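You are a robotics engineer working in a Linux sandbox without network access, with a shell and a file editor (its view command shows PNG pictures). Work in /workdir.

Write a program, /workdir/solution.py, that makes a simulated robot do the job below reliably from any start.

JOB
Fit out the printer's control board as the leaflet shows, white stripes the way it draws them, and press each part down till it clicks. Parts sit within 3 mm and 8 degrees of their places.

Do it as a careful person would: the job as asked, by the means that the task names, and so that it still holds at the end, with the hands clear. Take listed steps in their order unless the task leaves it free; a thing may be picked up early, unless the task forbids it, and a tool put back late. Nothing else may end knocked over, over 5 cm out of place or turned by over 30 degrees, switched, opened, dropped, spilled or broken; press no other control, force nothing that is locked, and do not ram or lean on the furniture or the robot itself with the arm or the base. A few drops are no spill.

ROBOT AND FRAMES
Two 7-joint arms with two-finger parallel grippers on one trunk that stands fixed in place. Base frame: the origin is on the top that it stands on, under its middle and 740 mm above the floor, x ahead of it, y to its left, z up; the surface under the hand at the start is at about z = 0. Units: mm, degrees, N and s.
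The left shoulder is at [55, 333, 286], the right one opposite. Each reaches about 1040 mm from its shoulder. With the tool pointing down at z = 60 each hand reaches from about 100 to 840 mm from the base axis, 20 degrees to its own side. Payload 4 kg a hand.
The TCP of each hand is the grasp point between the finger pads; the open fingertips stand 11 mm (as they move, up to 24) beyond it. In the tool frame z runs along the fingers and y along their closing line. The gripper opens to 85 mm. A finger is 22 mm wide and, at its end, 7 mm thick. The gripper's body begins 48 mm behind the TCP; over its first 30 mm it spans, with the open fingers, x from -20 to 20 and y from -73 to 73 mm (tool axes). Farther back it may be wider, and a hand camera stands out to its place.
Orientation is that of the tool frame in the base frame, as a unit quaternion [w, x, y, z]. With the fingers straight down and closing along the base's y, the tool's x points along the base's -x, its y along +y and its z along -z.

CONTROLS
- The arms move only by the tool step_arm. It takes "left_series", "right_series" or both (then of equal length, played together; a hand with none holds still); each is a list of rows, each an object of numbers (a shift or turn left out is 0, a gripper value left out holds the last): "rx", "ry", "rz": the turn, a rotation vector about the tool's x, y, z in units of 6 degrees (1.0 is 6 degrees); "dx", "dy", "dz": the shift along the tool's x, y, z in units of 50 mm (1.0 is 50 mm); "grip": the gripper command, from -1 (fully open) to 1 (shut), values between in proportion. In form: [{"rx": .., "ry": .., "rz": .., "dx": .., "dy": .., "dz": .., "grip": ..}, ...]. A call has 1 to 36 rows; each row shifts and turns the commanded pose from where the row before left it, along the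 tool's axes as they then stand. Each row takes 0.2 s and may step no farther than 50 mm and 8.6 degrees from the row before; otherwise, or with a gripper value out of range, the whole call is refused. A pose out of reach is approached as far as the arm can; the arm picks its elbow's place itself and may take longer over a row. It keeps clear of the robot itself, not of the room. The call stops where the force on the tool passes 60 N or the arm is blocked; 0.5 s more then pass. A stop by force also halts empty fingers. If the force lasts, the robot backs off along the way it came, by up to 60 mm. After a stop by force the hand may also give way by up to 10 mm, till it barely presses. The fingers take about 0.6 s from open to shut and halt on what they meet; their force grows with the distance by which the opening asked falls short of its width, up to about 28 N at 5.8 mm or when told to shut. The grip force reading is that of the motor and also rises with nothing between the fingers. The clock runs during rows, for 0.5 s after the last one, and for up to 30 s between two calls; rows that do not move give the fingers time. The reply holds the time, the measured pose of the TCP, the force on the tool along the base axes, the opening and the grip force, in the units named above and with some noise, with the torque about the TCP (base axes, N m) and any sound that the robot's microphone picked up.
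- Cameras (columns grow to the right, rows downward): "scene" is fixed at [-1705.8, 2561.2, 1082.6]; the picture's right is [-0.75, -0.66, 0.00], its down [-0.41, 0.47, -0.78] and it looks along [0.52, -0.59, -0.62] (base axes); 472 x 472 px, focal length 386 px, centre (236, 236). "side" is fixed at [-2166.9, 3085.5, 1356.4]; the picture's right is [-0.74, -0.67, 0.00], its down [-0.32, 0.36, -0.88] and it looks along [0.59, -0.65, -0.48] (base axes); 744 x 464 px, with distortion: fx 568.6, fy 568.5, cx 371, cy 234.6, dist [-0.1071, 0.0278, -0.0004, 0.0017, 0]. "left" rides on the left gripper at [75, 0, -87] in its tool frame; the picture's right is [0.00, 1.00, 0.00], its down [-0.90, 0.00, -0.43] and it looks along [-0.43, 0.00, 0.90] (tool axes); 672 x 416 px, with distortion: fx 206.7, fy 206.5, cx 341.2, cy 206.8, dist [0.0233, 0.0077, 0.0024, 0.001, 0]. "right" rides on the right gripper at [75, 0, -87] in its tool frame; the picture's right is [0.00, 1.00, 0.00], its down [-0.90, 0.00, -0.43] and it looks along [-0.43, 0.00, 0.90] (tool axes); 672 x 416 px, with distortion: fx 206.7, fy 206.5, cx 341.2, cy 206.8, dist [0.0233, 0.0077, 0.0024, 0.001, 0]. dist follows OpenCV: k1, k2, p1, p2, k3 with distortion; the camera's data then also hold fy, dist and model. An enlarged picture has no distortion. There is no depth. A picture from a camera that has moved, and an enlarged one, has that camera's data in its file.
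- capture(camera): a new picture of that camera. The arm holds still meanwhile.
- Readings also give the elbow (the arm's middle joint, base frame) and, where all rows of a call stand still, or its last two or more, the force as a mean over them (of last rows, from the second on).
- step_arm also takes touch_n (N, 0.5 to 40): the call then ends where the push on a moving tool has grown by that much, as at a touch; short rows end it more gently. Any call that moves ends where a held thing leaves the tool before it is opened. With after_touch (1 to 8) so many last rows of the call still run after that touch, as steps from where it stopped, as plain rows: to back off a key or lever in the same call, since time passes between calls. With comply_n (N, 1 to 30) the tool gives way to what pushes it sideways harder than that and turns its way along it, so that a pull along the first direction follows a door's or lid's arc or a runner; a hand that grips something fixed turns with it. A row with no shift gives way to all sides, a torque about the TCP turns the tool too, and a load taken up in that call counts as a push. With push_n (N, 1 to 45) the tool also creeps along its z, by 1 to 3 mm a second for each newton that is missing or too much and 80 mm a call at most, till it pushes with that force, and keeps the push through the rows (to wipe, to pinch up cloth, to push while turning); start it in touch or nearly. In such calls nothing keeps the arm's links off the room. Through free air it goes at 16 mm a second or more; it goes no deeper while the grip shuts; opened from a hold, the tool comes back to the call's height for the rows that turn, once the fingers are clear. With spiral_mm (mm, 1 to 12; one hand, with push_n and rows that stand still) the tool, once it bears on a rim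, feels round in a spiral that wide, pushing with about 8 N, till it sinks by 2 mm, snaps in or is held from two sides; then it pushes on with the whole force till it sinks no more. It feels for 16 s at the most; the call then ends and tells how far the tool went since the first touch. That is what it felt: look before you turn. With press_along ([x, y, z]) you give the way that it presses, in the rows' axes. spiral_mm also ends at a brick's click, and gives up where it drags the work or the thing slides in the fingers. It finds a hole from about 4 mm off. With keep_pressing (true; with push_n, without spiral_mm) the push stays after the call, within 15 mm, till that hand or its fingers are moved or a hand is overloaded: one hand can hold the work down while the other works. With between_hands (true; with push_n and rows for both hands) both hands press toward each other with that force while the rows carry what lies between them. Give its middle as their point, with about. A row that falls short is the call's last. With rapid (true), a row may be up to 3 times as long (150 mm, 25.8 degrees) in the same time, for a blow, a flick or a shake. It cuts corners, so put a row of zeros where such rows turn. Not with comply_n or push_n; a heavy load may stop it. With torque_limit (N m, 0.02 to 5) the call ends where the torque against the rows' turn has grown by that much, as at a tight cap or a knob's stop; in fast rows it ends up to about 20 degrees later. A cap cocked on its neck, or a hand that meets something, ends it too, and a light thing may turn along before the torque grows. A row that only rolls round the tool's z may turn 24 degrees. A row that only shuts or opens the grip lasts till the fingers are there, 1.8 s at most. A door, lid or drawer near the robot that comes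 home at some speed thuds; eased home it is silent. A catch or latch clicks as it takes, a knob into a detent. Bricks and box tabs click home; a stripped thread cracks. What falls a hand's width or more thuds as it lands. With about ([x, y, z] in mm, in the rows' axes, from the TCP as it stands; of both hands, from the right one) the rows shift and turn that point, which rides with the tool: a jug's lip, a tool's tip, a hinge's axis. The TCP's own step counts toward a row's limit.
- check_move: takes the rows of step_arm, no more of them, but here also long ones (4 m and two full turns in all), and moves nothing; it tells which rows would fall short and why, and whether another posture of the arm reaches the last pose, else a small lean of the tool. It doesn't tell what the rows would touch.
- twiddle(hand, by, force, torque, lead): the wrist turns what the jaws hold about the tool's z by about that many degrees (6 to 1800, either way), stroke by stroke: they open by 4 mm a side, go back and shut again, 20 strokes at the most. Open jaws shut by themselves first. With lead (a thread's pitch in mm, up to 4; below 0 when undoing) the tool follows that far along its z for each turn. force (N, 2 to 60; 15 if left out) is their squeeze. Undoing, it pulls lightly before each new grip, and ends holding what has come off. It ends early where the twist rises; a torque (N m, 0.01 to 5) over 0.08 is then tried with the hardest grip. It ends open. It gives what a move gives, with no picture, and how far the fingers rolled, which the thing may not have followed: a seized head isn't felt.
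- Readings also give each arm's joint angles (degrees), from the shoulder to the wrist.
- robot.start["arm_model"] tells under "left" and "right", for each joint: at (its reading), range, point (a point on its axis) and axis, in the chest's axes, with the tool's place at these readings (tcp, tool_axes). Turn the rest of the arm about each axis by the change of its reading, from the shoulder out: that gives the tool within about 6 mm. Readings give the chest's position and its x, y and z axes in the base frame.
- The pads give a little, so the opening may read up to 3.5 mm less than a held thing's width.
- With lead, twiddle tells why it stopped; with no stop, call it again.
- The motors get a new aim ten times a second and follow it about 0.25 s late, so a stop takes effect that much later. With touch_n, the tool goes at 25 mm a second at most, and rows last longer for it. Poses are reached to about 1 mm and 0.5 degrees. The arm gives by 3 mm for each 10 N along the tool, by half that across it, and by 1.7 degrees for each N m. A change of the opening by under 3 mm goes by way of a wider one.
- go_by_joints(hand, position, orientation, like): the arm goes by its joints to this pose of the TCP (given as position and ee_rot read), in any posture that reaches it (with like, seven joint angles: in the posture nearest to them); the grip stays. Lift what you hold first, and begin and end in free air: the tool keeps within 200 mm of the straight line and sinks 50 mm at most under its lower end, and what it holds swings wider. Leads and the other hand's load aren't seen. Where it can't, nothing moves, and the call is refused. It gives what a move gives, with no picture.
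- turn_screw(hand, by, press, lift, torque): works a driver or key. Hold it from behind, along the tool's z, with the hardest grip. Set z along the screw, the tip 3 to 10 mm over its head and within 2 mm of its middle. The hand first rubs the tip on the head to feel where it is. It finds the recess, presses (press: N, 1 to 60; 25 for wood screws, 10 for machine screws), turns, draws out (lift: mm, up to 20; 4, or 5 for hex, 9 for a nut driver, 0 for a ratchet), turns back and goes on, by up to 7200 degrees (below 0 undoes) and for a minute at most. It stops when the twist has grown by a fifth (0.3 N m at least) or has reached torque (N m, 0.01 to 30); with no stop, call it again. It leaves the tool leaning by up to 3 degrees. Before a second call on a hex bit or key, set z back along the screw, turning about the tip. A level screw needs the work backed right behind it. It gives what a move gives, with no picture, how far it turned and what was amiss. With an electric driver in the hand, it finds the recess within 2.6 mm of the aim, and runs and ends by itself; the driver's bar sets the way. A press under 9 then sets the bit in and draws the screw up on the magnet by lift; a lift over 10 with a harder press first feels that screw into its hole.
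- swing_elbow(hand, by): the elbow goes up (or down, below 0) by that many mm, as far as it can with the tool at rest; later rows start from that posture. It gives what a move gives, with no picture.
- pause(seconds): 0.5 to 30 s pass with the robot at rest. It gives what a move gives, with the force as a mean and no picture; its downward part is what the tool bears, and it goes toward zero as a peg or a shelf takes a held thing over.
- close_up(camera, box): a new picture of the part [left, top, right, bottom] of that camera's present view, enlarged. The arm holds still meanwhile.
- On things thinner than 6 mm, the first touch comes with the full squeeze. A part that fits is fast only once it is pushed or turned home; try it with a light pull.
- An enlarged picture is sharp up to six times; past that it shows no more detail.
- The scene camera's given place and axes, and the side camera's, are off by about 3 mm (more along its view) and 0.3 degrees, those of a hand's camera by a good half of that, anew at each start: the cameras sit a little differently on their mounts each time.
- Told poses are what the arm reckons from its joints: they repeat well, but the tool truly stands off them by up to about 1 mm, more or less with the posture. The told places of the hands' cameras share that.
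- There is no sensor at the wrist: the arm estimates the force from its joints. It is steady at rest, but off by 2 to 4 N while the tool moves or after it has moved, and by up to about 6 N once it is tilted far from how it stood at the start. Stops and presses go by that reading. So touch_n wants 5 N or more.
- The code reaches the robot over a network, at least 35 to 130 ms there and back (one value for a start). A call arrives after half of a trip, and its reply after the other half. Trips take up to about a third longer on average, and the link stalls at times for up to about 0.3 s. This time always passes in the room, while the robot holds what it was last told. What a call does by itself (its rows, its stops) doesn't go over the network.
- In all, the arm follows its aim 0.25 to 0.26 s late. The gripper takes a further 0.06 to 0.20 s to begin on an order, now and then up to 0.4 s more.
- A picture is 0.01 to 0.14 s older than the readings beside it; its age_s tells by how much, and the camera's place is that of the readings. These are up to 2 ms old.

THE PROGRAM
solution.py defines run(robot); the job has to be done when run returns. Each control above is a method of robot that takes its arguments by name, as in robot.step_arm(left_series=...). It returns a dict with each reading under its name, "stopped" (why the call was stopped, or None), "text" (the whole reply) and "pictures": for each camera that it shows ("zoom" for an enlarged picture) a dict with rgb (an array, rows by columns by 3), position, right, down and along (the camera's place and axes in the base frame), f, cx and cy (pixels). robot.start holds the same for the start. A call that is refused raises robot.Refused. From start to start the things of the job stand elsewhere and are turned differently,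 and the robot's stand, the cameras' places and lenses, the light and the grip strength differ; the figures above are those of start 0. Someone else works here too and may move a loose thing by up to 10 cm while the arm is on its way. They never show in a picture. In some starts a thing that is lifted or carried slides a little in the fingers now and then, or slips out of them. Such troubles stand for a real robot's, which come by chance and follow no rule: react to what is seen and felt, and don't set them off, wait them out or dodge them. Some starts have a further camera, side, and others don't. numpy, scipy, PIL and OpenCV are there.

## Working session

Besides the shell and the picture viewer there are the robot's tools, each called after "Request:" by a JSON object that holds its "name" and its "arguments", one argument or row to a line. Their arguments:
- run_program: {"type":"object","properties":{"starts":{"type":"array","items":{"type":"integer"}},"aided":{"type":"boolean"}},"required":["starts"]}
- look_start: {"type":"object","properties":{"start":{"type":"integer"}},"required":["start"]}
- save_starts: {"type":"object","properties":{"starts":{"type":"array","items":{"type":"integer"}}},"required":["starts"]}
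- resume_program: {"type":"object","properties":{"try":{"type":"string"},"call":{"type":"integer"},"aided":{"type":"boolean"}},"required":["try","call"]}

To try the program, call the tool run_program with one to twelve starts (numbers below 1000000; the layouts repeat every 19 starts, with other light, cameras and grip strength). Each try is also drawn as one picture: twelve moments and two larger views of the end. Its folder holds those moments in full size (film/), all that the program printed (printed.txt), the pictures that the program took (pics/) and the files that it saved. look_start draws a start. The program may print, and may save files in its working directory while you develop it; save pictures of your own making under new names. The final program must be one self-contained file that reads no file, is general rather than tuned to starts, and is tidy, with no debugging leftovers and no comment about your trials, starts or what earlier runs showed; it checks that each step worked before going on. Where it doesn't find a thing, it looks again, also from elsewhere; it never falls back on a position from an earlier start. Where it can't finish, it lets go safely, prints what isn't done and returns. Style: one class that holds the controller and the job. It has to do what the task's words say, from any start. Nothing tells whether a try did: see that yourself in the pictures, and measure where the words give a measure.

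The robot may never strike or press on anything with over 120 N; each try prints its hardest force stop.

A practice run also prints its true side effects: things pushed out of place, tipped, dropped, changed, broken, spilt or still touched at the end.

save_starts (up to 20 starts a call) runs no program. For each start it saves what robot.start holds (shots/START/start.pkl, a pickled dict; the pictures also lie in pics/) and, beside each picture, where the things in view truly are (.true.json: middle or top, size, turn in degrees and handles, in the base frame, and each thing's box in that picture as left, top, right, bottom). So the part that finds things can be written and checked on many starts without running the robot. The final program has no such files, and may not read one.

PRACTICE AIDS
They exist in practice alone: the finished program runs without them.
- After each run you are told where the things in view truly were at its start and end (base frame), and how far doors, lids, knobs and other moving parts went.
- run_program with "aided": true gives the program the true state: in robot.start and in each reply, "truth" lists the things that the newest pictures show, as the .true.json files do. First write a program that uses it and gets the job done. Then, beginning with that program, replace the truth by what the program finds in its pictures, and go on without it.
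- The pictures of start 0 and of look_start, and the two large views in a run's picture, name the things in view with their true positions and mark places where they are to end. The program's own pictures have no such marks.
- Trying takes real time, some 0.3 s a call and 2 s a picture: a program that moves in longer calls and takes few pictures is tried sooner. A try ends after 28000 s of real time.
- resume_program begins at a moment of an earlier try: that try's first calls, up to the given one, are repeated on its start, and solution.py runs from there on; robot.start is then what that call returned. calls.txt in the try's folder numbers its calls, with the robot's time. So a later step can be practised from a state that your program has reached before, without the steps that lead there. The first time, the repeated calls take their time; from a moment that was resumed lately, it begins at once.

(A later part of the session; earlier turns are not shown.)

Request:
{"name": "run_program", "arguments": {
  "starts": [154,157,158,159,160,161,162,164]
}}

```text
start 154: the program ran to its end; ended at 1974 s after 1060 calls; force stops 0; side effects: none; picture: runs/030_start154/film.png
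truly, at the start (base frame, mm): control board middle [364.0, 113.0, 21.0], turned -91.0 degrees; purple motor driver middle [231.0, 193.0, 7.0], turned -109.0 degrees; green motor driver middle [608.0, 453.0, 7.0], turned -36.0 degrees; red motor driver middle [561.0, 439.0, 7.0], turned 47.0 degrees; orange motor driver middle [244.0, 321.0, 14.0], turned 176.0 degrees; processor module middle [86.0, -48.0, 7.0], turned 145.0 degrees; bed relay middle [214.0, 62.0, 12.0], turned 38.0 degrees; blue fuse middle [255.0, 8.0, 3.0], turned 164.0 degrees; green terminal plug middle [87.0, -112.0, 12.0], turned -125.0 degrees; green heat sink middle [305.0, 504.0, 7.0], turned 142.0 degrees; red heat sink middle [285.0, 253.0, 7.0], turned -139.0 degrees; fan bridge middle [438.0, 460.0, 24.0], turned -90.0 degrees; board leaflet middle [532.0, 111.0, 133.0], turned -91.0 degrees; right module tray middle [268.0, -100.0, 7.0], turned -90.0 degrees; left module tray middle [271.0, 388.0, 7.0], turned -95.0 degrees; black plug middle [335.0, -280.0, 8.0], turned 0.0 degrees
truly, at the end (base frame, mm): control board middle [364.0, 113.0, 21.0], turned -91.0 degrees; purple motor driver middle [394.0, 161.0, 32.0], turned -91.0 degrees; green motor driver middle [394.0, 129.0, 32.0], turned -91.0 degrees; red motor driver middle [394.0, 97.0, 32.0], turned -91.0 degrees; orange motor driver middle [393.0, 65.0, 32.0], turned -91.0 degrees; processor module middle [337.0, 113.0, 32.0], turned -91.0 degrees; bed relay middle [337.0, 77.0, 37.0], turned -91.0 degrees; blue fuse middle [338.0, 147.0, 34.0], turned -91.0 degrees; red fuse middle [338.0, 175.0, 34.0], turned 89.0 degrees; green terminal plug middle [321.0, 43.0, 37.0], turned -91.0 degrees; grey terminal plug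 middle [354.0, 43.0, 37.0], turned -90.0 degrees; purple heat sink middle [392.0, 161.0, 44.0], turned 90.0 degrees; green heat sink middle [392.0, 129.0, 44.0], turned 89.0 degrees; red heat sink middle [392.0, 97.0, 44.0], turned 179.0 degrees; orange heat sink middle [391.0, 65.0, 44.0], turned -90.0 degrees; fan bridge middle [329.0, 234.0, 21.0], turned -149.0 degrees
EXC

start 157: the program ran to its end; ended at 1944 s after 1041 calls; force stops 0; side effects: none; picture: runs/030_start157/film.png
truly, at the start (base frame, mm): control board middle [458.0, -50.0, 21.0], turned -90.0 degrees; purple motor driver middle [429.0, 375.0, 7.0], turned 68.0 degrees; green motor driver middle [387.0, 150.0, 11.0], turned 81.0 degrees; red motor driver middle [362.0, 328.0, 7.0], turned -115.0 degrees; orange motor driver middle [327.0, 56.0, 7.0], turned 26.0 degrees; processor module middle [423.0, -384.0, 15.0], turned 160.0 degrees; bed relay middle [174.0, -158.0, 12.0], turned 72.0 degrees; blue fuse middle [334.0, -165.0, 3.0], turned -120.0 degrees; green terminal plug middle [438.0, -186.0, 12.0], turned -54.0 degrees; grey terminal plug middle [225.0, -176.0, 12.0], turned -156.0 degrees; purple heat sink middle [304.0, 96.0, 7.0], turned -155.0 degrees; green heat sink middle [417.0, 194.0, 11.0], turned 155.0 degrees; red heat sink middle [282.0, -89.0, 7.0], turned -106.0 degrees; orange heat sink middle [303.0, -18.0, 7.0], turned 7.0 degrees; fan bridge middle [556.0, 316.0, 24.0], turned -63.0 degrees; board leaflet middle [626.0, -50.0, 133.0], turned -90.0 degrees
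truly, at the end (base frame, mm): control board middle [458.0, -50.0, 21.0], turned -90.0 degrees; purple motor driver middle [488.0, -2.0, 32.0], turned -90.0 degrees; green motor driver middle [488.0, -34.0, 32.0], turned -90.0 degrees; red motor driver middle [488.0, -66.0, 32.0], turned -90.0 degrees; orange motor driver middle [488.0, -98.0, 32.0], turned -89.0 degrees; processor module middle [431.0, -50.0, 32.0], turned -90.0 degrees; bed relay middle [431.0, -86.0, 37.0], turned -90.0 degrees; blue fuse middle [431.0, -16.0, 34.0], turned -90.0 degrees; red fuse middle [431.0, 12.0, 34.0], turned -89.0 degrees; green terminal plug middle [416.0, -121.0, 37.0], turned -90.0 degrees; grey terminal plug middle [449.0, -120.0, 37.0], turned -90.0 degrees; purple heat sink middle [486.0, -2.0, 44.0], turned -90.0 degrees; green heat sink middle [486.0, -34.0, 44.0], turned -180.0 degrees; red heat sink middle [486.0, -66.0, 44.0], turned -180.0 degrees; orange heat sink middle [486.0, -98.0, 44.0], turned 91.0 degrees; fan bridge middle [289.0, 4.0, 24.0], turned 0.0 degrees
EXC

start 158: the program ran to its end; ended at 2070 s after 1062 calls; force stops 0; side effects: none; picture: runs/030_start158/film.png
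truly, at the start (base frame, mm): control board middle [339.0, 82.0, 21.0], turned -17.0 degrees; purple motor driver middle [294.0, 277.0, 11.0], turned -2.0 degrees; green motor driver middle [437.0, 354.0, 15.0], turned 103.0 degrees; red motor driver middle [563.0, 471.0, 7.0], turned 76.0 degrees; orange motor driver middle [359.0, 291.0, 11.0], turned 89.0 degrees; processor module middle [283.0, -291.0, 7.0], turned -119.0 degrees; bed relay middle [229.0, -170.0, 16.0], turned -157.0 degrees; blue fuse middle [439.0, -47.0, 3.0], turned 20.0 degrees; green terminal plug middle [154.0, 107.0, 12.0], turned -134.0 degrees; purple heat sink middle [183.0, 160.0, 7.0], turned 132.0 degrees; green heat sink middle [179.0, 208.0, 7.0], turned 164.0 degrees; red heat sink middle [169.0, 10.0, 7.0], turned 18.0 degrees; orange heat sink middle [309.0, 207.0, 7.0], turned -45.0 degrees; fan bridge middle [576.0, 396.0, 24.0], turned 179.0 degrees; board leaflet middle [576.0, 100.0, 133.0], turned -90.0 degrees; left module tray middle [331.0, 337.0, 7.0], turned -92.0 degrees
truly, at the end (base frame, mm): control board middle [338.0, 85.0, 21.0], turned -16.0 degrees; purple motor driver middle [294.0, 277.0, 11.0], turned -2.0 degrees; green motor driver middle [437.0, 354.0, 15.0], turned 103.0 degrees; red motor driver middle [361.0, 109.0, 32.0], turned -16.0 degrees; orange motor driver middle [359.0, 291.0, 11.0], turned 89.0 degrees; processor module middle [283.0, -291.0, 7.0], turned -119.0 degrees; bed relay middle [229.0, -170.0, 16.0], turned -157.0 degrees; blue fuse middle [439.0, -47.0, 3.0], turned 20.0 degrees; red fuse middle [131.0, -133.0, 3.0], turned 158.0 degrees; grey terminal plug middle [150.0, -35.0, 12.0], turned -44.0 degrees; orange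 heat sink middle [309.0, 207.0, 7.0], turned -45.0 degrees; fan bridge middle [576.0, 396.0, 24.0], turned 179.0 degrees; yellow plug middle [337.0, -328.0, 8.0], turned 0.0 degrees; black plug middle [385.0, -330.0, 8.0], turned 0.0 degrees; blue plug middle [313.0, -378.0, 8.0], turned 0.0 degrees; red plug middle [361.0, -458.0, 8.0], turned 0.0 degrees
EXC

start 159: the program ran to its end; ended at 1598 s after 822 calls; force stops 0; side effects: none; picture: runs/030_start159/film.png
truly, at the start (base frame, mm): control board middle [454.0, -63.0, 21.0], turned -90.0 degrees; purple motor driver middle [316.0, 84.0, 7.0], turned 164.0 degrees; green motor driver middle [446.0, 212.0, 11.0], turned -128.0 degrees; red motor driver middle [230.0, 41.0, 7.0], turned 139.0 degrees; processor module middle [408.0, -240.0, 13.0], turned -24.0 degrees; bed relay middle [233.0, -94.0, 12.0], turned 54.0 degrees; blue fuse middle [396.0, -334.0, 11.0], turned -155.0 degrees; red fuse middle [311.0, -107.0, 3.0], turned -75.0 degrees; purple heat sink middle [295.0, -27.0, 7.0], turned 13.0 degrees; green heat sink middle [275.0, -63.0, 7.0], turned -63.0 degrees; red heat sink middle [407.0, 72.0, 7.0], turned -45.0 degrees; orange heat sink middle [272.0, 44.0, 7.0], turned 16.0 degrees; fan bridge middle [574.0, 290.0, 24.0], turned 116.0 degrees; right module tray middle [364.0, -328.0, 7.0], turned -98.0 degrees; board leaflet middle [622.0, -62.0, 133.0], turned -90.0 degrees; black plug middle [435.0, -480.0, 8.0], turned 0.0 degrees
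truly, at the end (base frame, mm): control board middle [454.0, -63.0, 21.0], turned -90.0 degrees; purple motor driver middle [483.0, -15.0, 32.0], turned -89.0 degrees; green motor driver middle [484.0, -47.0, 32.0], turned -89.0 degrees; red motor driver middle [484.0, -79.0, 32.0], turned -89.0 degrees; orange motor driver middle [484.0, -111.0, 32.0], turned -90.0 degrees; processor module middle [427.0, -64.0, 32.0], turned -89.0 degrees; bed relay middle [428.0, -100.0, 37.0], turned 90.0 degrees; blue fuse middle [427.0, -30.0, 34.0], turned 91.0 degrees; red fuse middle [427.0, -2.0, 34.0], turned 90.0 degrees; green terminal plug middle [413.0, -134.0, 37.0], turned -89.0 degrees; grey terminal plug middle [446.0, -133.0, 37.0], turned -90.0 degrees; purple heat sink middle [481.0, -15.0, 44.0], turned -90.0 degrees; green heat sink middle [482.0, -47.0, 44.0], turned 90.0 degrees; red heat sink middle [482.0, -79.0, 44.0], turned -179.0 degrees; orange heat sink middle [482.0, -111.0, 44.0], turned -180.0 degrees; fan bridge middle [484.0, -63.0, 46.0], turned -90.0 degrees
not fitted []

start 160: the program ran to its end; ended at 1189 s after 676 calls; force stops 0; side effects: none; picture: runs/030_start160/film.png
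truly, at the start (base frame, mm): control board middle [254.0, 66.0, 21.0], turned -131.0 degrees; purple motor driver middle [466.0, 119.0, 7.0], turned -2.0 degrees; red motor driver middle [430.0, 455.0, 7.0], turned -12.0 degrees; orange motor driver middle [290.0, 229.0, 15.0], turned 150.0 degrees; processor module middle [315.0, -377.0, 7.0], turned 16.0 degrees; bed relay middle [440.0, -219.0, 16.0], turned 162.0 degrees; blue fuse middle [418.0, -91.0, 3.0], turned -136.0 degrees; red fuse middle [279.0, -89.0, 3.0], turned 32.0 degrees; green terminal plug middle [435.0, -270.0, 16.0], turned 95.0 degrees; grey terminal plug middle [417.0, -50.0, 12.0], turned 31.0 degrees; purple heat sink middle [303.0, 454.0, 7.0], turned 32.0 degrees; green heat sink middle [466.0, 462.0, 7.0], turned -154.0 degrees; orange heat sink middle [374.0, 413.0, 7.0], turned -142.0 degrees; fan bridge middle [600.0, 355.0, 24.0], turned -139.0 degrees; board leaflet middle [632.0, 12.0, 133.0], turned -89.0 degrees; left module tray middle [368.0, 300.0, 7.0], turned -90.0 degrees
truly, at the end (base frame, mm): control board middle [254.0, 66.0, 21.0], turned -131.0 degrees; purple motor driver middle [308.0, 82.0, 32.0], turned -131.0 degrees; green motor driver middle [287.0, 58.0, 32.0], turned -130.0 degrees; red motor driver middle [266.0, 34.0, 32.0], turned -131.0 degrees; orange motor driver middle [246.0, 10.0, 32.0], turned -131.0 degrees; processor module middle [233.0, 83.0, 32.0], turned -131.0 degrees; bed relay middle [210.0, 56.0, 37.0], turned 49.0 degrees; blue fuse middle [256.0, 109.0, 34.0], turned -131.0 degrees; red fuse middle [275.0, 130.0, 34.0], turned 50.0 degrees; green terminal plug middle [177.0, 40.0, 37.0], turned -130.0 degrees; grey terminal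 plug middle [202.0, 18.0, 37.0], turned -131.0 degrees; purple heat sink middle [307.0, 84.0, 44.0], turned -41.0 degrees; green heat sink middle [286.0, 59.0, 44.0], turned 49.0 degrees; orange heat sink middle [244.0, 11.0, 44.0], turned 139.0 degrees; fan bridge middle [277.0, 46.0, 46.0], turned 49.0 degrees
not fitted []

start 161: the program ran to its end; ended at 1876 s after 1101 calls; force stops 0; side effects: none; picture: runs/030_start161/film.png
truly, at the start (base frame, mm): control board middle [461.0, 7.0, 21.0], turned -92.0 degrees; purple motor driver middle [357.0, 95.0, 7.0], turned -156.0 degrees; green motor driver middle [296.0, 131.0, 7.0], turned 172.0 degrees; red motor driver middle [452.0, 253.0, 11.0], turned 126.0 degrees; orange motor driver middle [222.0, 152.0, 7.0], turned 76.0 degrees; processor module middle [280.0, -187.0, 17.0], turned 64.0 degrees; bed relay middle [498.0, -187.0, 12.0], turned 9.0 degrees; blue fuse middle [232.0, -203.0, 11.0], turned 103.0 degrees; red fuse middle [375.0, -228.0, 7.0], turned -167.0 degrees; green terminal plug middle [340.0, 20.0, 12.0], turned 87.0 degrees; grey terminal plug middle [444.0, -207.0, 16.0], turned 43.0 degrees; purple heat sink middle [437.0, 150.0, 7.0], turned 95.0 degrees; green heat sink middle [293.0, 61.0, 7.0], turned 136.0 degrees; red heat sink middle [333.0, -88.0, 7.0], turned -3.0 degrees; orange heat sink middle [434.0, 401.0, 7.0], turned -82.0 degrees; fan bridge middle [549.0, 327.0, 24.0], turned 99.0 degrees
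truly, at the end (base frame, mm): control board middle [444.0, 18.0, 21.0], turned -96.0 degrees; purple motor driver middle [479.0, 62.0, 32.0], turned -96.0 degrees; green motor driver middle [476.0, 31.0, 32.0], turned -96.0 degrees; red motor driver middle [469.0, -33.0, 32.0], turned -96.0 degrees; processor module middle [280.0, -187.0, 17.0], turned 64.0 degrees; bed relay middle [498.0, -187.0, 12.0], turned 9.0 degrees; blue fuse middle [232.0, -203.0, 11.0], turned 103.0 degrees; red fuse middle [375.0, -228.0, 7.0], turned -167.0 degrees; green terminal plug middle [340.0, 20.0, 12.0], turned 87.0 degrees; grey terminal plug middle [444.0, -207.0, 16.0], turned 43.0 degrees; purple heat sink middle [437.0, 150.0, 7.0], turned 95.0 degrees; green heat sink middle [293.0, 61.0, 7.0], turned 136.0 degrees; red heat sink middle [333.0, -88.0, 7.0], turned -3.0 degrees; orange heat sink middle [434.0, 401.0, 7.0], turned -82.0 degrees; fan bridge middle [549.0, 327.0, 24.0], turned 99.0 degrees; board leaflet middle [630.0, 2.0, 133.0], turned -92.0 degrees
EXC

start 162: the program ran to its end; ended at 1221 s after 687 calls; force stops 0; side effects: none; picture: runs/030_start162/film.png
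truly, at the start (base frame, mm): control board middle [323.0, 188.0, 21.0], turned -176.0 degrees; green motor driver middle [306.0, 315.0, 7.0], turned -1.0 degrees; red motor driver middle [411.0, 553.0, 11.0], turned -95.0 degrees; processor module middle [471.0, 197.0, 7.0], turned 0.0 degrees; bed relay middle [421.0, 51.0, 16.0], turned 40.0 degrees; red fuse middle [182.0, 268.0, 3.0], turned 24.0 degrees; green terminal plug middle [212.0, 76.0, 12.0], turned 35.0 degrees; grey terminal plug middle [341.0, -163.0, 12.0], turned 36.0 degrees; purple heat sink middle [375.0, 641.0, 7.0], turned 112.0 degrees; green heat sink middle [441.0, 462.0, 11.0], turned 46.0 degrees; red heat sink middle [560.0, 519.0, 7.0], turned -4.0 degrees; orange heat sink middle [357.0, 358.0, 7.0], turned -31.0 degrees; fan bridge middle [616.0, 634.0, 24.0], turned 134.0 degrees; right module tray middle [386.0, -16.0, 7.0], turned -91.0 degrees; left module tray middle [368.0, 500.0, 7.0], turned -90.0 degrees; yellow plug middle [387.0, -178.0, 8.0], turned 0.0 degrees
truly, at the end (base frame, mm): control board middle [322.0, 188.0, 21.0], turned -176.0 degrees; green motor driver middle [341.0, 159.0, 32.0], turned -176.0 degrees; red motor driver middle [309.0, 157.0, 32.0], turned -176.0 degrees; processor module middle [320.0, 215.0, 32.0], turned -176.0 degrees; bed relay middle [284.0, 213.0, 37.0], turned -176.0 degrees; blue fuse middle [354.0, 217.0, 34.0], turned -176.0 degrees; green terminal plug middle [249.0, 225.0, 37.0], turned -176.0 degrees; grey terminal plug middle [252.0, 192.0, 37.0], turned -176.0 degrees; purple heat sink middle [372.0, 164.0, 44.0], turned 4.0 degrees; green heat sink middle [340.0, 161.0, 44.0], turned -86.0 degrees; red heat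 sink middle [308.0, 159.0, 44.0], turned -86.0 degrees; orange heat sink middle [277.0, 157.0, 44.0], turned 4.0 degrees; fan bridge middle [325.0, 158.0, 46.0], turned -176.0 degrees
not fitted []

start 164: the program ran to its end; ended at 2039 s after 1093 calls; force stops 0; side effects: none; picture: runs/030_start164/film.png
truly, at the start (base frame, mm): control board middle [462.0, 136.0, 21.0], turned -91.0 degrees; purple motor driver middle [351.0, 553.0, 7.0], turned -148.0 degrees; green motor driver middle [322.0, 211.0, 7.0], turned -19.0 degrees; red motor driver middle [454.0, 329.0, 15.0], turned -168.0 degrees; orange motor driver middle [165.0, 441.0, 7.0], turned -148.0 degrees; processor module middle [430.0, -80.0, 11.0], turned -121.0 degrees; bed relay middle [194.0, 113.0, 12.0], turned 106.0 degrees; blue fuse middle [435.0, 277.0, 3.0], turned -68.0 degrees; red fuse middle [344.0, 15.0, 3.0], turned 6.0 degrees; green terminal plug middle [215.0, -208.0, 8.0], turned 104.0 degrees; grey terminal plug middle [339.0, 62.0, 12.0], turned 36.0 degrees; purple heat sink middle [420.0, 547.0, 7.0], turned 155.0 degrees; green heat sink middle [592.0, 392.0, 7.0], turned 64.0 degrees; red heat sink middle [392.0, 332.0, 11.0], turned -6.0 degrees; orange heat sink middle [183.0, 192.0, 7.0], turned 41.0 degrees; fan bridge middle [617.0, 517.0, 24.0], turned -89.0 degrees
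truly, at the end (base frame, mm): control board middle [463.0, 136.0, 21.0], turned -91.0 degrees; purple motor driver middle [493.0, 184.0, 32.0], turned -91.0 degrees; green motor driver middle [493.0, 152.0, 32.0], turned -91.0 degrees; red motor driver middle [493.0, 120.0, 32.0], turned -91.0 degrees; orange motor driver middle [492.0, 88.0, 32.0], turned -90.0 degrees; processor module middle [436.0, 136.0, 33.0], turned -91.0 degrees; bed relay middle [435.0, 100.0, 37.0], turned 90.0 degrees; blue fuse middle [527.0, 121.0, 17.0], turned -2.0 degrees; red fuse middle [437.0, 198.0, 35.0], turned 89.0 degrees; green terminal plug middle [420.0, 66.0, 37.0], turned -91.0 degrees; grey terminal plug middle [453.0, 66.0, 37.0], turned -91.0 degrees; purple heat sink middle [491.0, 184.0, 44.0], turned 179.0 degrees; green heat sink middle [491.0, 152.0, 44.0], turned 179.0 degrees; red heat sink middle [491.0, 120.0, 44.0], turned 90.0 degrees; orange heat sink middle [490.0, 88.0, 44.0], turned -1.0 degrees; fan bridge middle [617.0, 517.0, 24.0], turned -89.0 degrees
EXC
```

```bash
cd /workdir; ls; cat dev/drops.sh; cat dev/lg.sh; wc -l src/*.py
```

```text
__pycache__
bak
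dev
pics
runs
shots
solution.py
src
start0
tab.py
tab.txt
#!/bin/bash
# drops.sh RUN : per part, drops / surveys / nudges / look_agains / calls
for d in /workdir/runs/$1*; do awk -v d=$(basename $d | cut -d_ -f2) -F'|' '
/=====/{split($3,a," "); name=a[3]" "a[4]; c0=$1; td=rd=sv=nu=la=mi=rf=0}
/TESTDROP/{td++} /left the tool/&&/!/{rd++} / survey missing/{sv++} / nudge /{nu++} / look_again /{la++} /press_in False/{mi++} /travel FAILED/{rf++}
/FITTED/{ if(td||rd||sv||nu||la>1||mi||rf>1||$0~/NOT/) printf "%s %s %d-%d%s%s%s%s%s%s%s%s\n",d,name,c0,$1,td?" TEST":"",rd?" slip"rd:"",sv?" survey"sv:"",nu?" nudge"nu:"",la?" look"la:"",mi?" miss"mi:"",rf?" notravel"rf:"",($0~/NOT/)?" FAIL":""}' $d/log.txt; done
#!/bin/bash
# lg.sh RUN FROM TO [exclude-regex]: log lines by call number
awk -F'|' -v a=$2 -v b=$3 '$1+0>=a && $1+0<=b && /^[0-9]+\|/' /workdir/runs/$1*/log.txt | grep -Ev "${4:-^$}" | sed -E 's/^([0-9]+)\|[0-9]+\|[0-9]+ /\1 /; s/  +/ /g; s/\[ /[/g; s/ \]/]/g; s/\.( |\])/\1/g; s/ motor driver/D/g; s/ heat sink/S/g; s/ terminal plug/P/g; s/blue processor module/CPU/g; s/-0( |\])/0\1/g' | cut -c1-${W:-130}
   116 src/a_geom.py
    98 src/b_models.py
   205 src/c_fit.py
   212 src/d_arm.py
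   213 src/e_paint.py
   200 src/f_match.py
   302 src/m_motion.py
    14 src/n_sight.py
   312 src/o_survey.py
   126 src/p_plan.py
   378 src/q_hands.py
    57 src/r_job.py
  2233 total
```

```bash
cd /workdir; dev/drops.sh 030 | cut -c1-200 | head -80
```

```text
start154 blue processor 345-520 TEST survey1 notravel2
start154 yellow relay 520-643 TEST survey1 notravel1
start154 red fuse 643-739 TEST nudge1 look3
start154 blue fuse 739-914 TEST survey1 look2 notravel1
start154   0-0 FAIL
start157 purple heat 211-298 slip1 survey1 notravel2
start157 yellow relay 397-569 TEST survey2 look1 notravel1
start157 red fuse 569-699 TEST survey1 notravel1
start157 blue fuse 699-886 slip1 survey1 look3 miss1 notravel1
start157 grey terminal 886-928 TEST
start157   0-0 FAIL
start158 purple motor 154-502 survey4 notravel7 FAIL
start158 green motor 502-839 survey4 look1 notravel4 FAIL
start158 red motor 839-999 look4
start158   0-0 FAIL
start159 red heat 311-405 TEST survey1 look1 notravel1
start159 red fuse 479-576 TEST survey1 notravel1
start159 pale fan 681-820 TEST survey1 look1 notravel1
start160 green motor 119-199 survey1 look1 notravel1
start160 green terminal 515-629 TEST survey1 notravel1
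start160 pale fan 629-674 TEST
start161 red motor 221-539 survey4 notravel4 FAIL
start161   0-0 FAIL
start162 pale fan 549-684 TEST survey1 notravel1
start164 red motor 144-260 survey1 notravel1
start164 green heat 334-451 TEST survey1 notravel1
start164 blue fuse 594-954 TEST survey4 look1 notravel4 FAIL
start164 green terminal 982-1093 survey1 look1 notravel1
start164   0-0 FAIL
```

```bash
cd /workdir; ls runs | tail -10; W=190 dev/lg.sh 030_start158 0 330 'slide True|snap|board True|None n0|340 855|390 795|nothing' | head -120
```

```text
029_start155
029_start156
030_start154
030_start157
030_start158
030_start159
030_start160
030_start161
030_start162
030_start164
31 calibrate right [1.29 -1.17 -3.27] [[1.3, -1.2, -3.3], [1.3, -1.2, -3.3], [1.3, -1.2, -3.3], [1.3, -1.2, -3.3]]
33 travel FAILED left [390 795 430] z[0 0 -1] x[0 -1 0] from [-82 -2 8 105 0 78 -120]
61 calibrate left [0.31 1.47 1.48] [[0.3, 1.5, 1.5], [0.3, 1.5, 1.5], [0.4, 1.5, 1.5], [0.3, 1.5, 1.4]]
64 identify left [562 472 6] redD c[562.6 471.1 6.8] up[0 0 1] yaw76 m 0.91 s 0.97 | other None | alt 0.65
68 identify left [308 208 6] orangeS c[309 207.7 6.6] up[0 0 1] yaw-135 m 0.79 s 0.82 | other None | alt 0.75
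70 identify left [178 208 6] greenS c[179 208.1 6.4] up[0 0 1] yaw164 m 0.84 s 0.80 | other greenP 0.47 | alt 0.79
72 identify left [184 160 6] purpleS c[183.3 160.7 6.6] up[0 0 1] yaw42 m 0.78 s 0.76 | other None | alt 0.70
75 identify left [154 106 6] greenP c[153.4 108.7 10.8] up[-0.01 0 1] yaw-134 m 0.92 s 0.97 | other greenD 0.35 | alt 0.69
77 identify left [170 10 6] redS c[169 11.1 6.5] up[0 0 1] yaw-161 m 0.85 s 0.83 | other red fuse 0.51 | alt 0.77
79 identify left [146 -34 6] greyP c[150.2 -34.2 11.5] up[0 0 1] yaw-44 m 0.80 s 0.82 | other None | alt 0.65
81 identify left [132 -132 6] red fuse c[131 -132.7 2.8] up[1 0 0] yaw-124 m 0.91 s 0.97 | other None | alt 0.66
83 identify left [226 -170 12] yellow relay c[229.1 -168.6 15.9] up[0 0 1] yaw-156 m 0.93 s 0.99 | other None | alt 0.71
85 identify left [264 -282 6] CPU c[282.5 -290.1 6.5] up[0 0 1] yaw-119 m 0.74 s 0.73 | other None | alt 0.56
88 identify left [440 -46 6] blue fuse c[438.6 -46.4 2.7] up[-1 0 0] yaw-168 m 0.78 s 0.79 | other None | alt 0.65
96 identify left [480 -358 6] purpleD c[481.8 -366.7 7.3] up[0.07 -0.15 -0.99] yaw3 m 0.08 s 0.41 | other None | alt 0.06
110 identify right [478 -336 6] purpleD c[477.2 -317.3 7.9] up[0.11 -0.15 -0.98] yaw163 m 0.20 s 0.28 | other None | alt 0.15
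113 identify right [386 -330 6] purpleD c[385.3 -333 8.1] up[0.07 0.01 -1] yaw180 m 0.37 s 0.59 | other None | alt 0.38
115 identify right [336 -330 6] purpleD c[338.3 -326.9 15.2] up[0.33 0.94 -0.1] yaw67 m 0.11 s 0.45 | other None | alt 0.07
117 identify right [338 -352 6] purpleD c[338.2 -336.5 13.1] up[0.07 1 0.02] yaw66 m 0.08 s 0.45 | other None | alt 0.15
119 identify right [314 -360 6] purpleD c[314.6 -369 13.8] up[0.54 -0.48 0.69] yaw22 m 0.13 s 0.57 | other None | alt 0.01
121 identify right [312 -382 6] purpleD c[314.9 -370.2 12.3] up[0.72 -0.49 0.49] yaw26 m -0.01 s 0.29 | other None | alt -0.01
129 identify right [362 -440 6] orangeD c[356.8 -451.4 15.7] up[-0.64 0.67 -0.39] yaw-69 m 0.16 s 0.62 | other None | alt 0.05
131 identify right [360 -462 6] orangeD c[356.7 -454 16.8] up[-0.59 -0.7 -0.4] yaw73 m 0.11 s 0.52 | other None | alt 0.08
152 identify right [364 -620 6] purpleD c[365.3 -620.1 15.6] up[-0.38 -0.77 -0.52] yaw-119 m -0.05 s 0.18 | other None | alt -0.05
154 identify right [384 -632 6] purpleD c[384.7 -630.6 7.2] up[0 0 -1] yaw0 m 0.38 s 0.63 | other None | alt 0.38
154 survey missing ['purpleD', 'greenD', 'orangeD'] (540s)
154 ===== purpleD False
177 travel FAILED left [340 855 430] z[0 0 -1] x[0 -1 0] from [-87 -2 3 105 0 78 -90]
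201 identify left [452 -376 6] purpleD c[456.2 -372.7 15.2] up[0.26 -0.89 -0.36] yaw9 m 0.14 s 0.57 | other None | alt 0.08
205 identify left [388 -610 6] purpleD c[383.4 -618.1 11.8] up[0.3 0.37 -0.88] yaw2 m 0.24 s 0.49 | other None | alt 0.15
208 identify left [384 -632 6] purpleD c[383.4 -626.1 12.2] up[0.33 0.29 -0.9] yaw0 m 0.38 s 0.61 | other None | alt 0.34
208 travel FAILED left [60 620 330] z[0 0 -1] x[-0.87 0.5 0] from [70 72 -23 47 76 27 -66]
208 travel FAILED left [60 620 330] z[0 0 -1] x[-1 0 0] from [70 72 -23 47 76 27 -66]
208 travel FAILED left [60 620 330] z[0 0 -1] x[-0.5 0.87 0] from [70 72 -23 47 76 27 -66]
216 identify right [386 -654 6] purpleD c[384.5 -629.9 7] up[0 0 -1] yaw-180 m 0.43 s 0.77 | other None | alt 0.41
220 identify right [386 -654 6] purpleD c[384 -629.8 5.7] up[0.22 0.04 -0.97] yaw-180 m 0.56 s 0.80 | other None | alt 0.51
225 identify right [386 -654 6] purpleD c[384.8 -630 7.2] up[0 0 -1] yaw-180 m 0.41 s 0.76 | other None | alt 0.51
234 identify right [384 -352 6] purpleD c[383.5 -336.6 12.5] up[0.43 -0.46 -0.78] yaw-38 m 0.07 s 0.25 | other None | alt 0.04
236 identify right [386 -330 6] purpleD c[385.7 -328.6 11.7] up[0.07 -0.56 -0.82] yaw180 m 0.40 s 0.67 | other None | alt 0.35
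241 identify right [482 -358 6] purpleD c[479.5 -358.9 14.8] up[0.12 -0.98 -0.17] yaw-99 m 0.08 s 0.32 | other None | alt 0.10
249 identify right [338 -308 6] purpleD c[341.5 -316.3 12.5] up[-0.07 0.54 0.84] yaw-14 m 0.01 s 0.30 | other None | alt None
256 survey missing ['purpleD', 'greenD', 'orangeD'] (313s)
279 travel FAILED left [420 745 430] z[0 0 -1] x[0 -1 0] from [-91 -2 0 105 0 78 -60]
```

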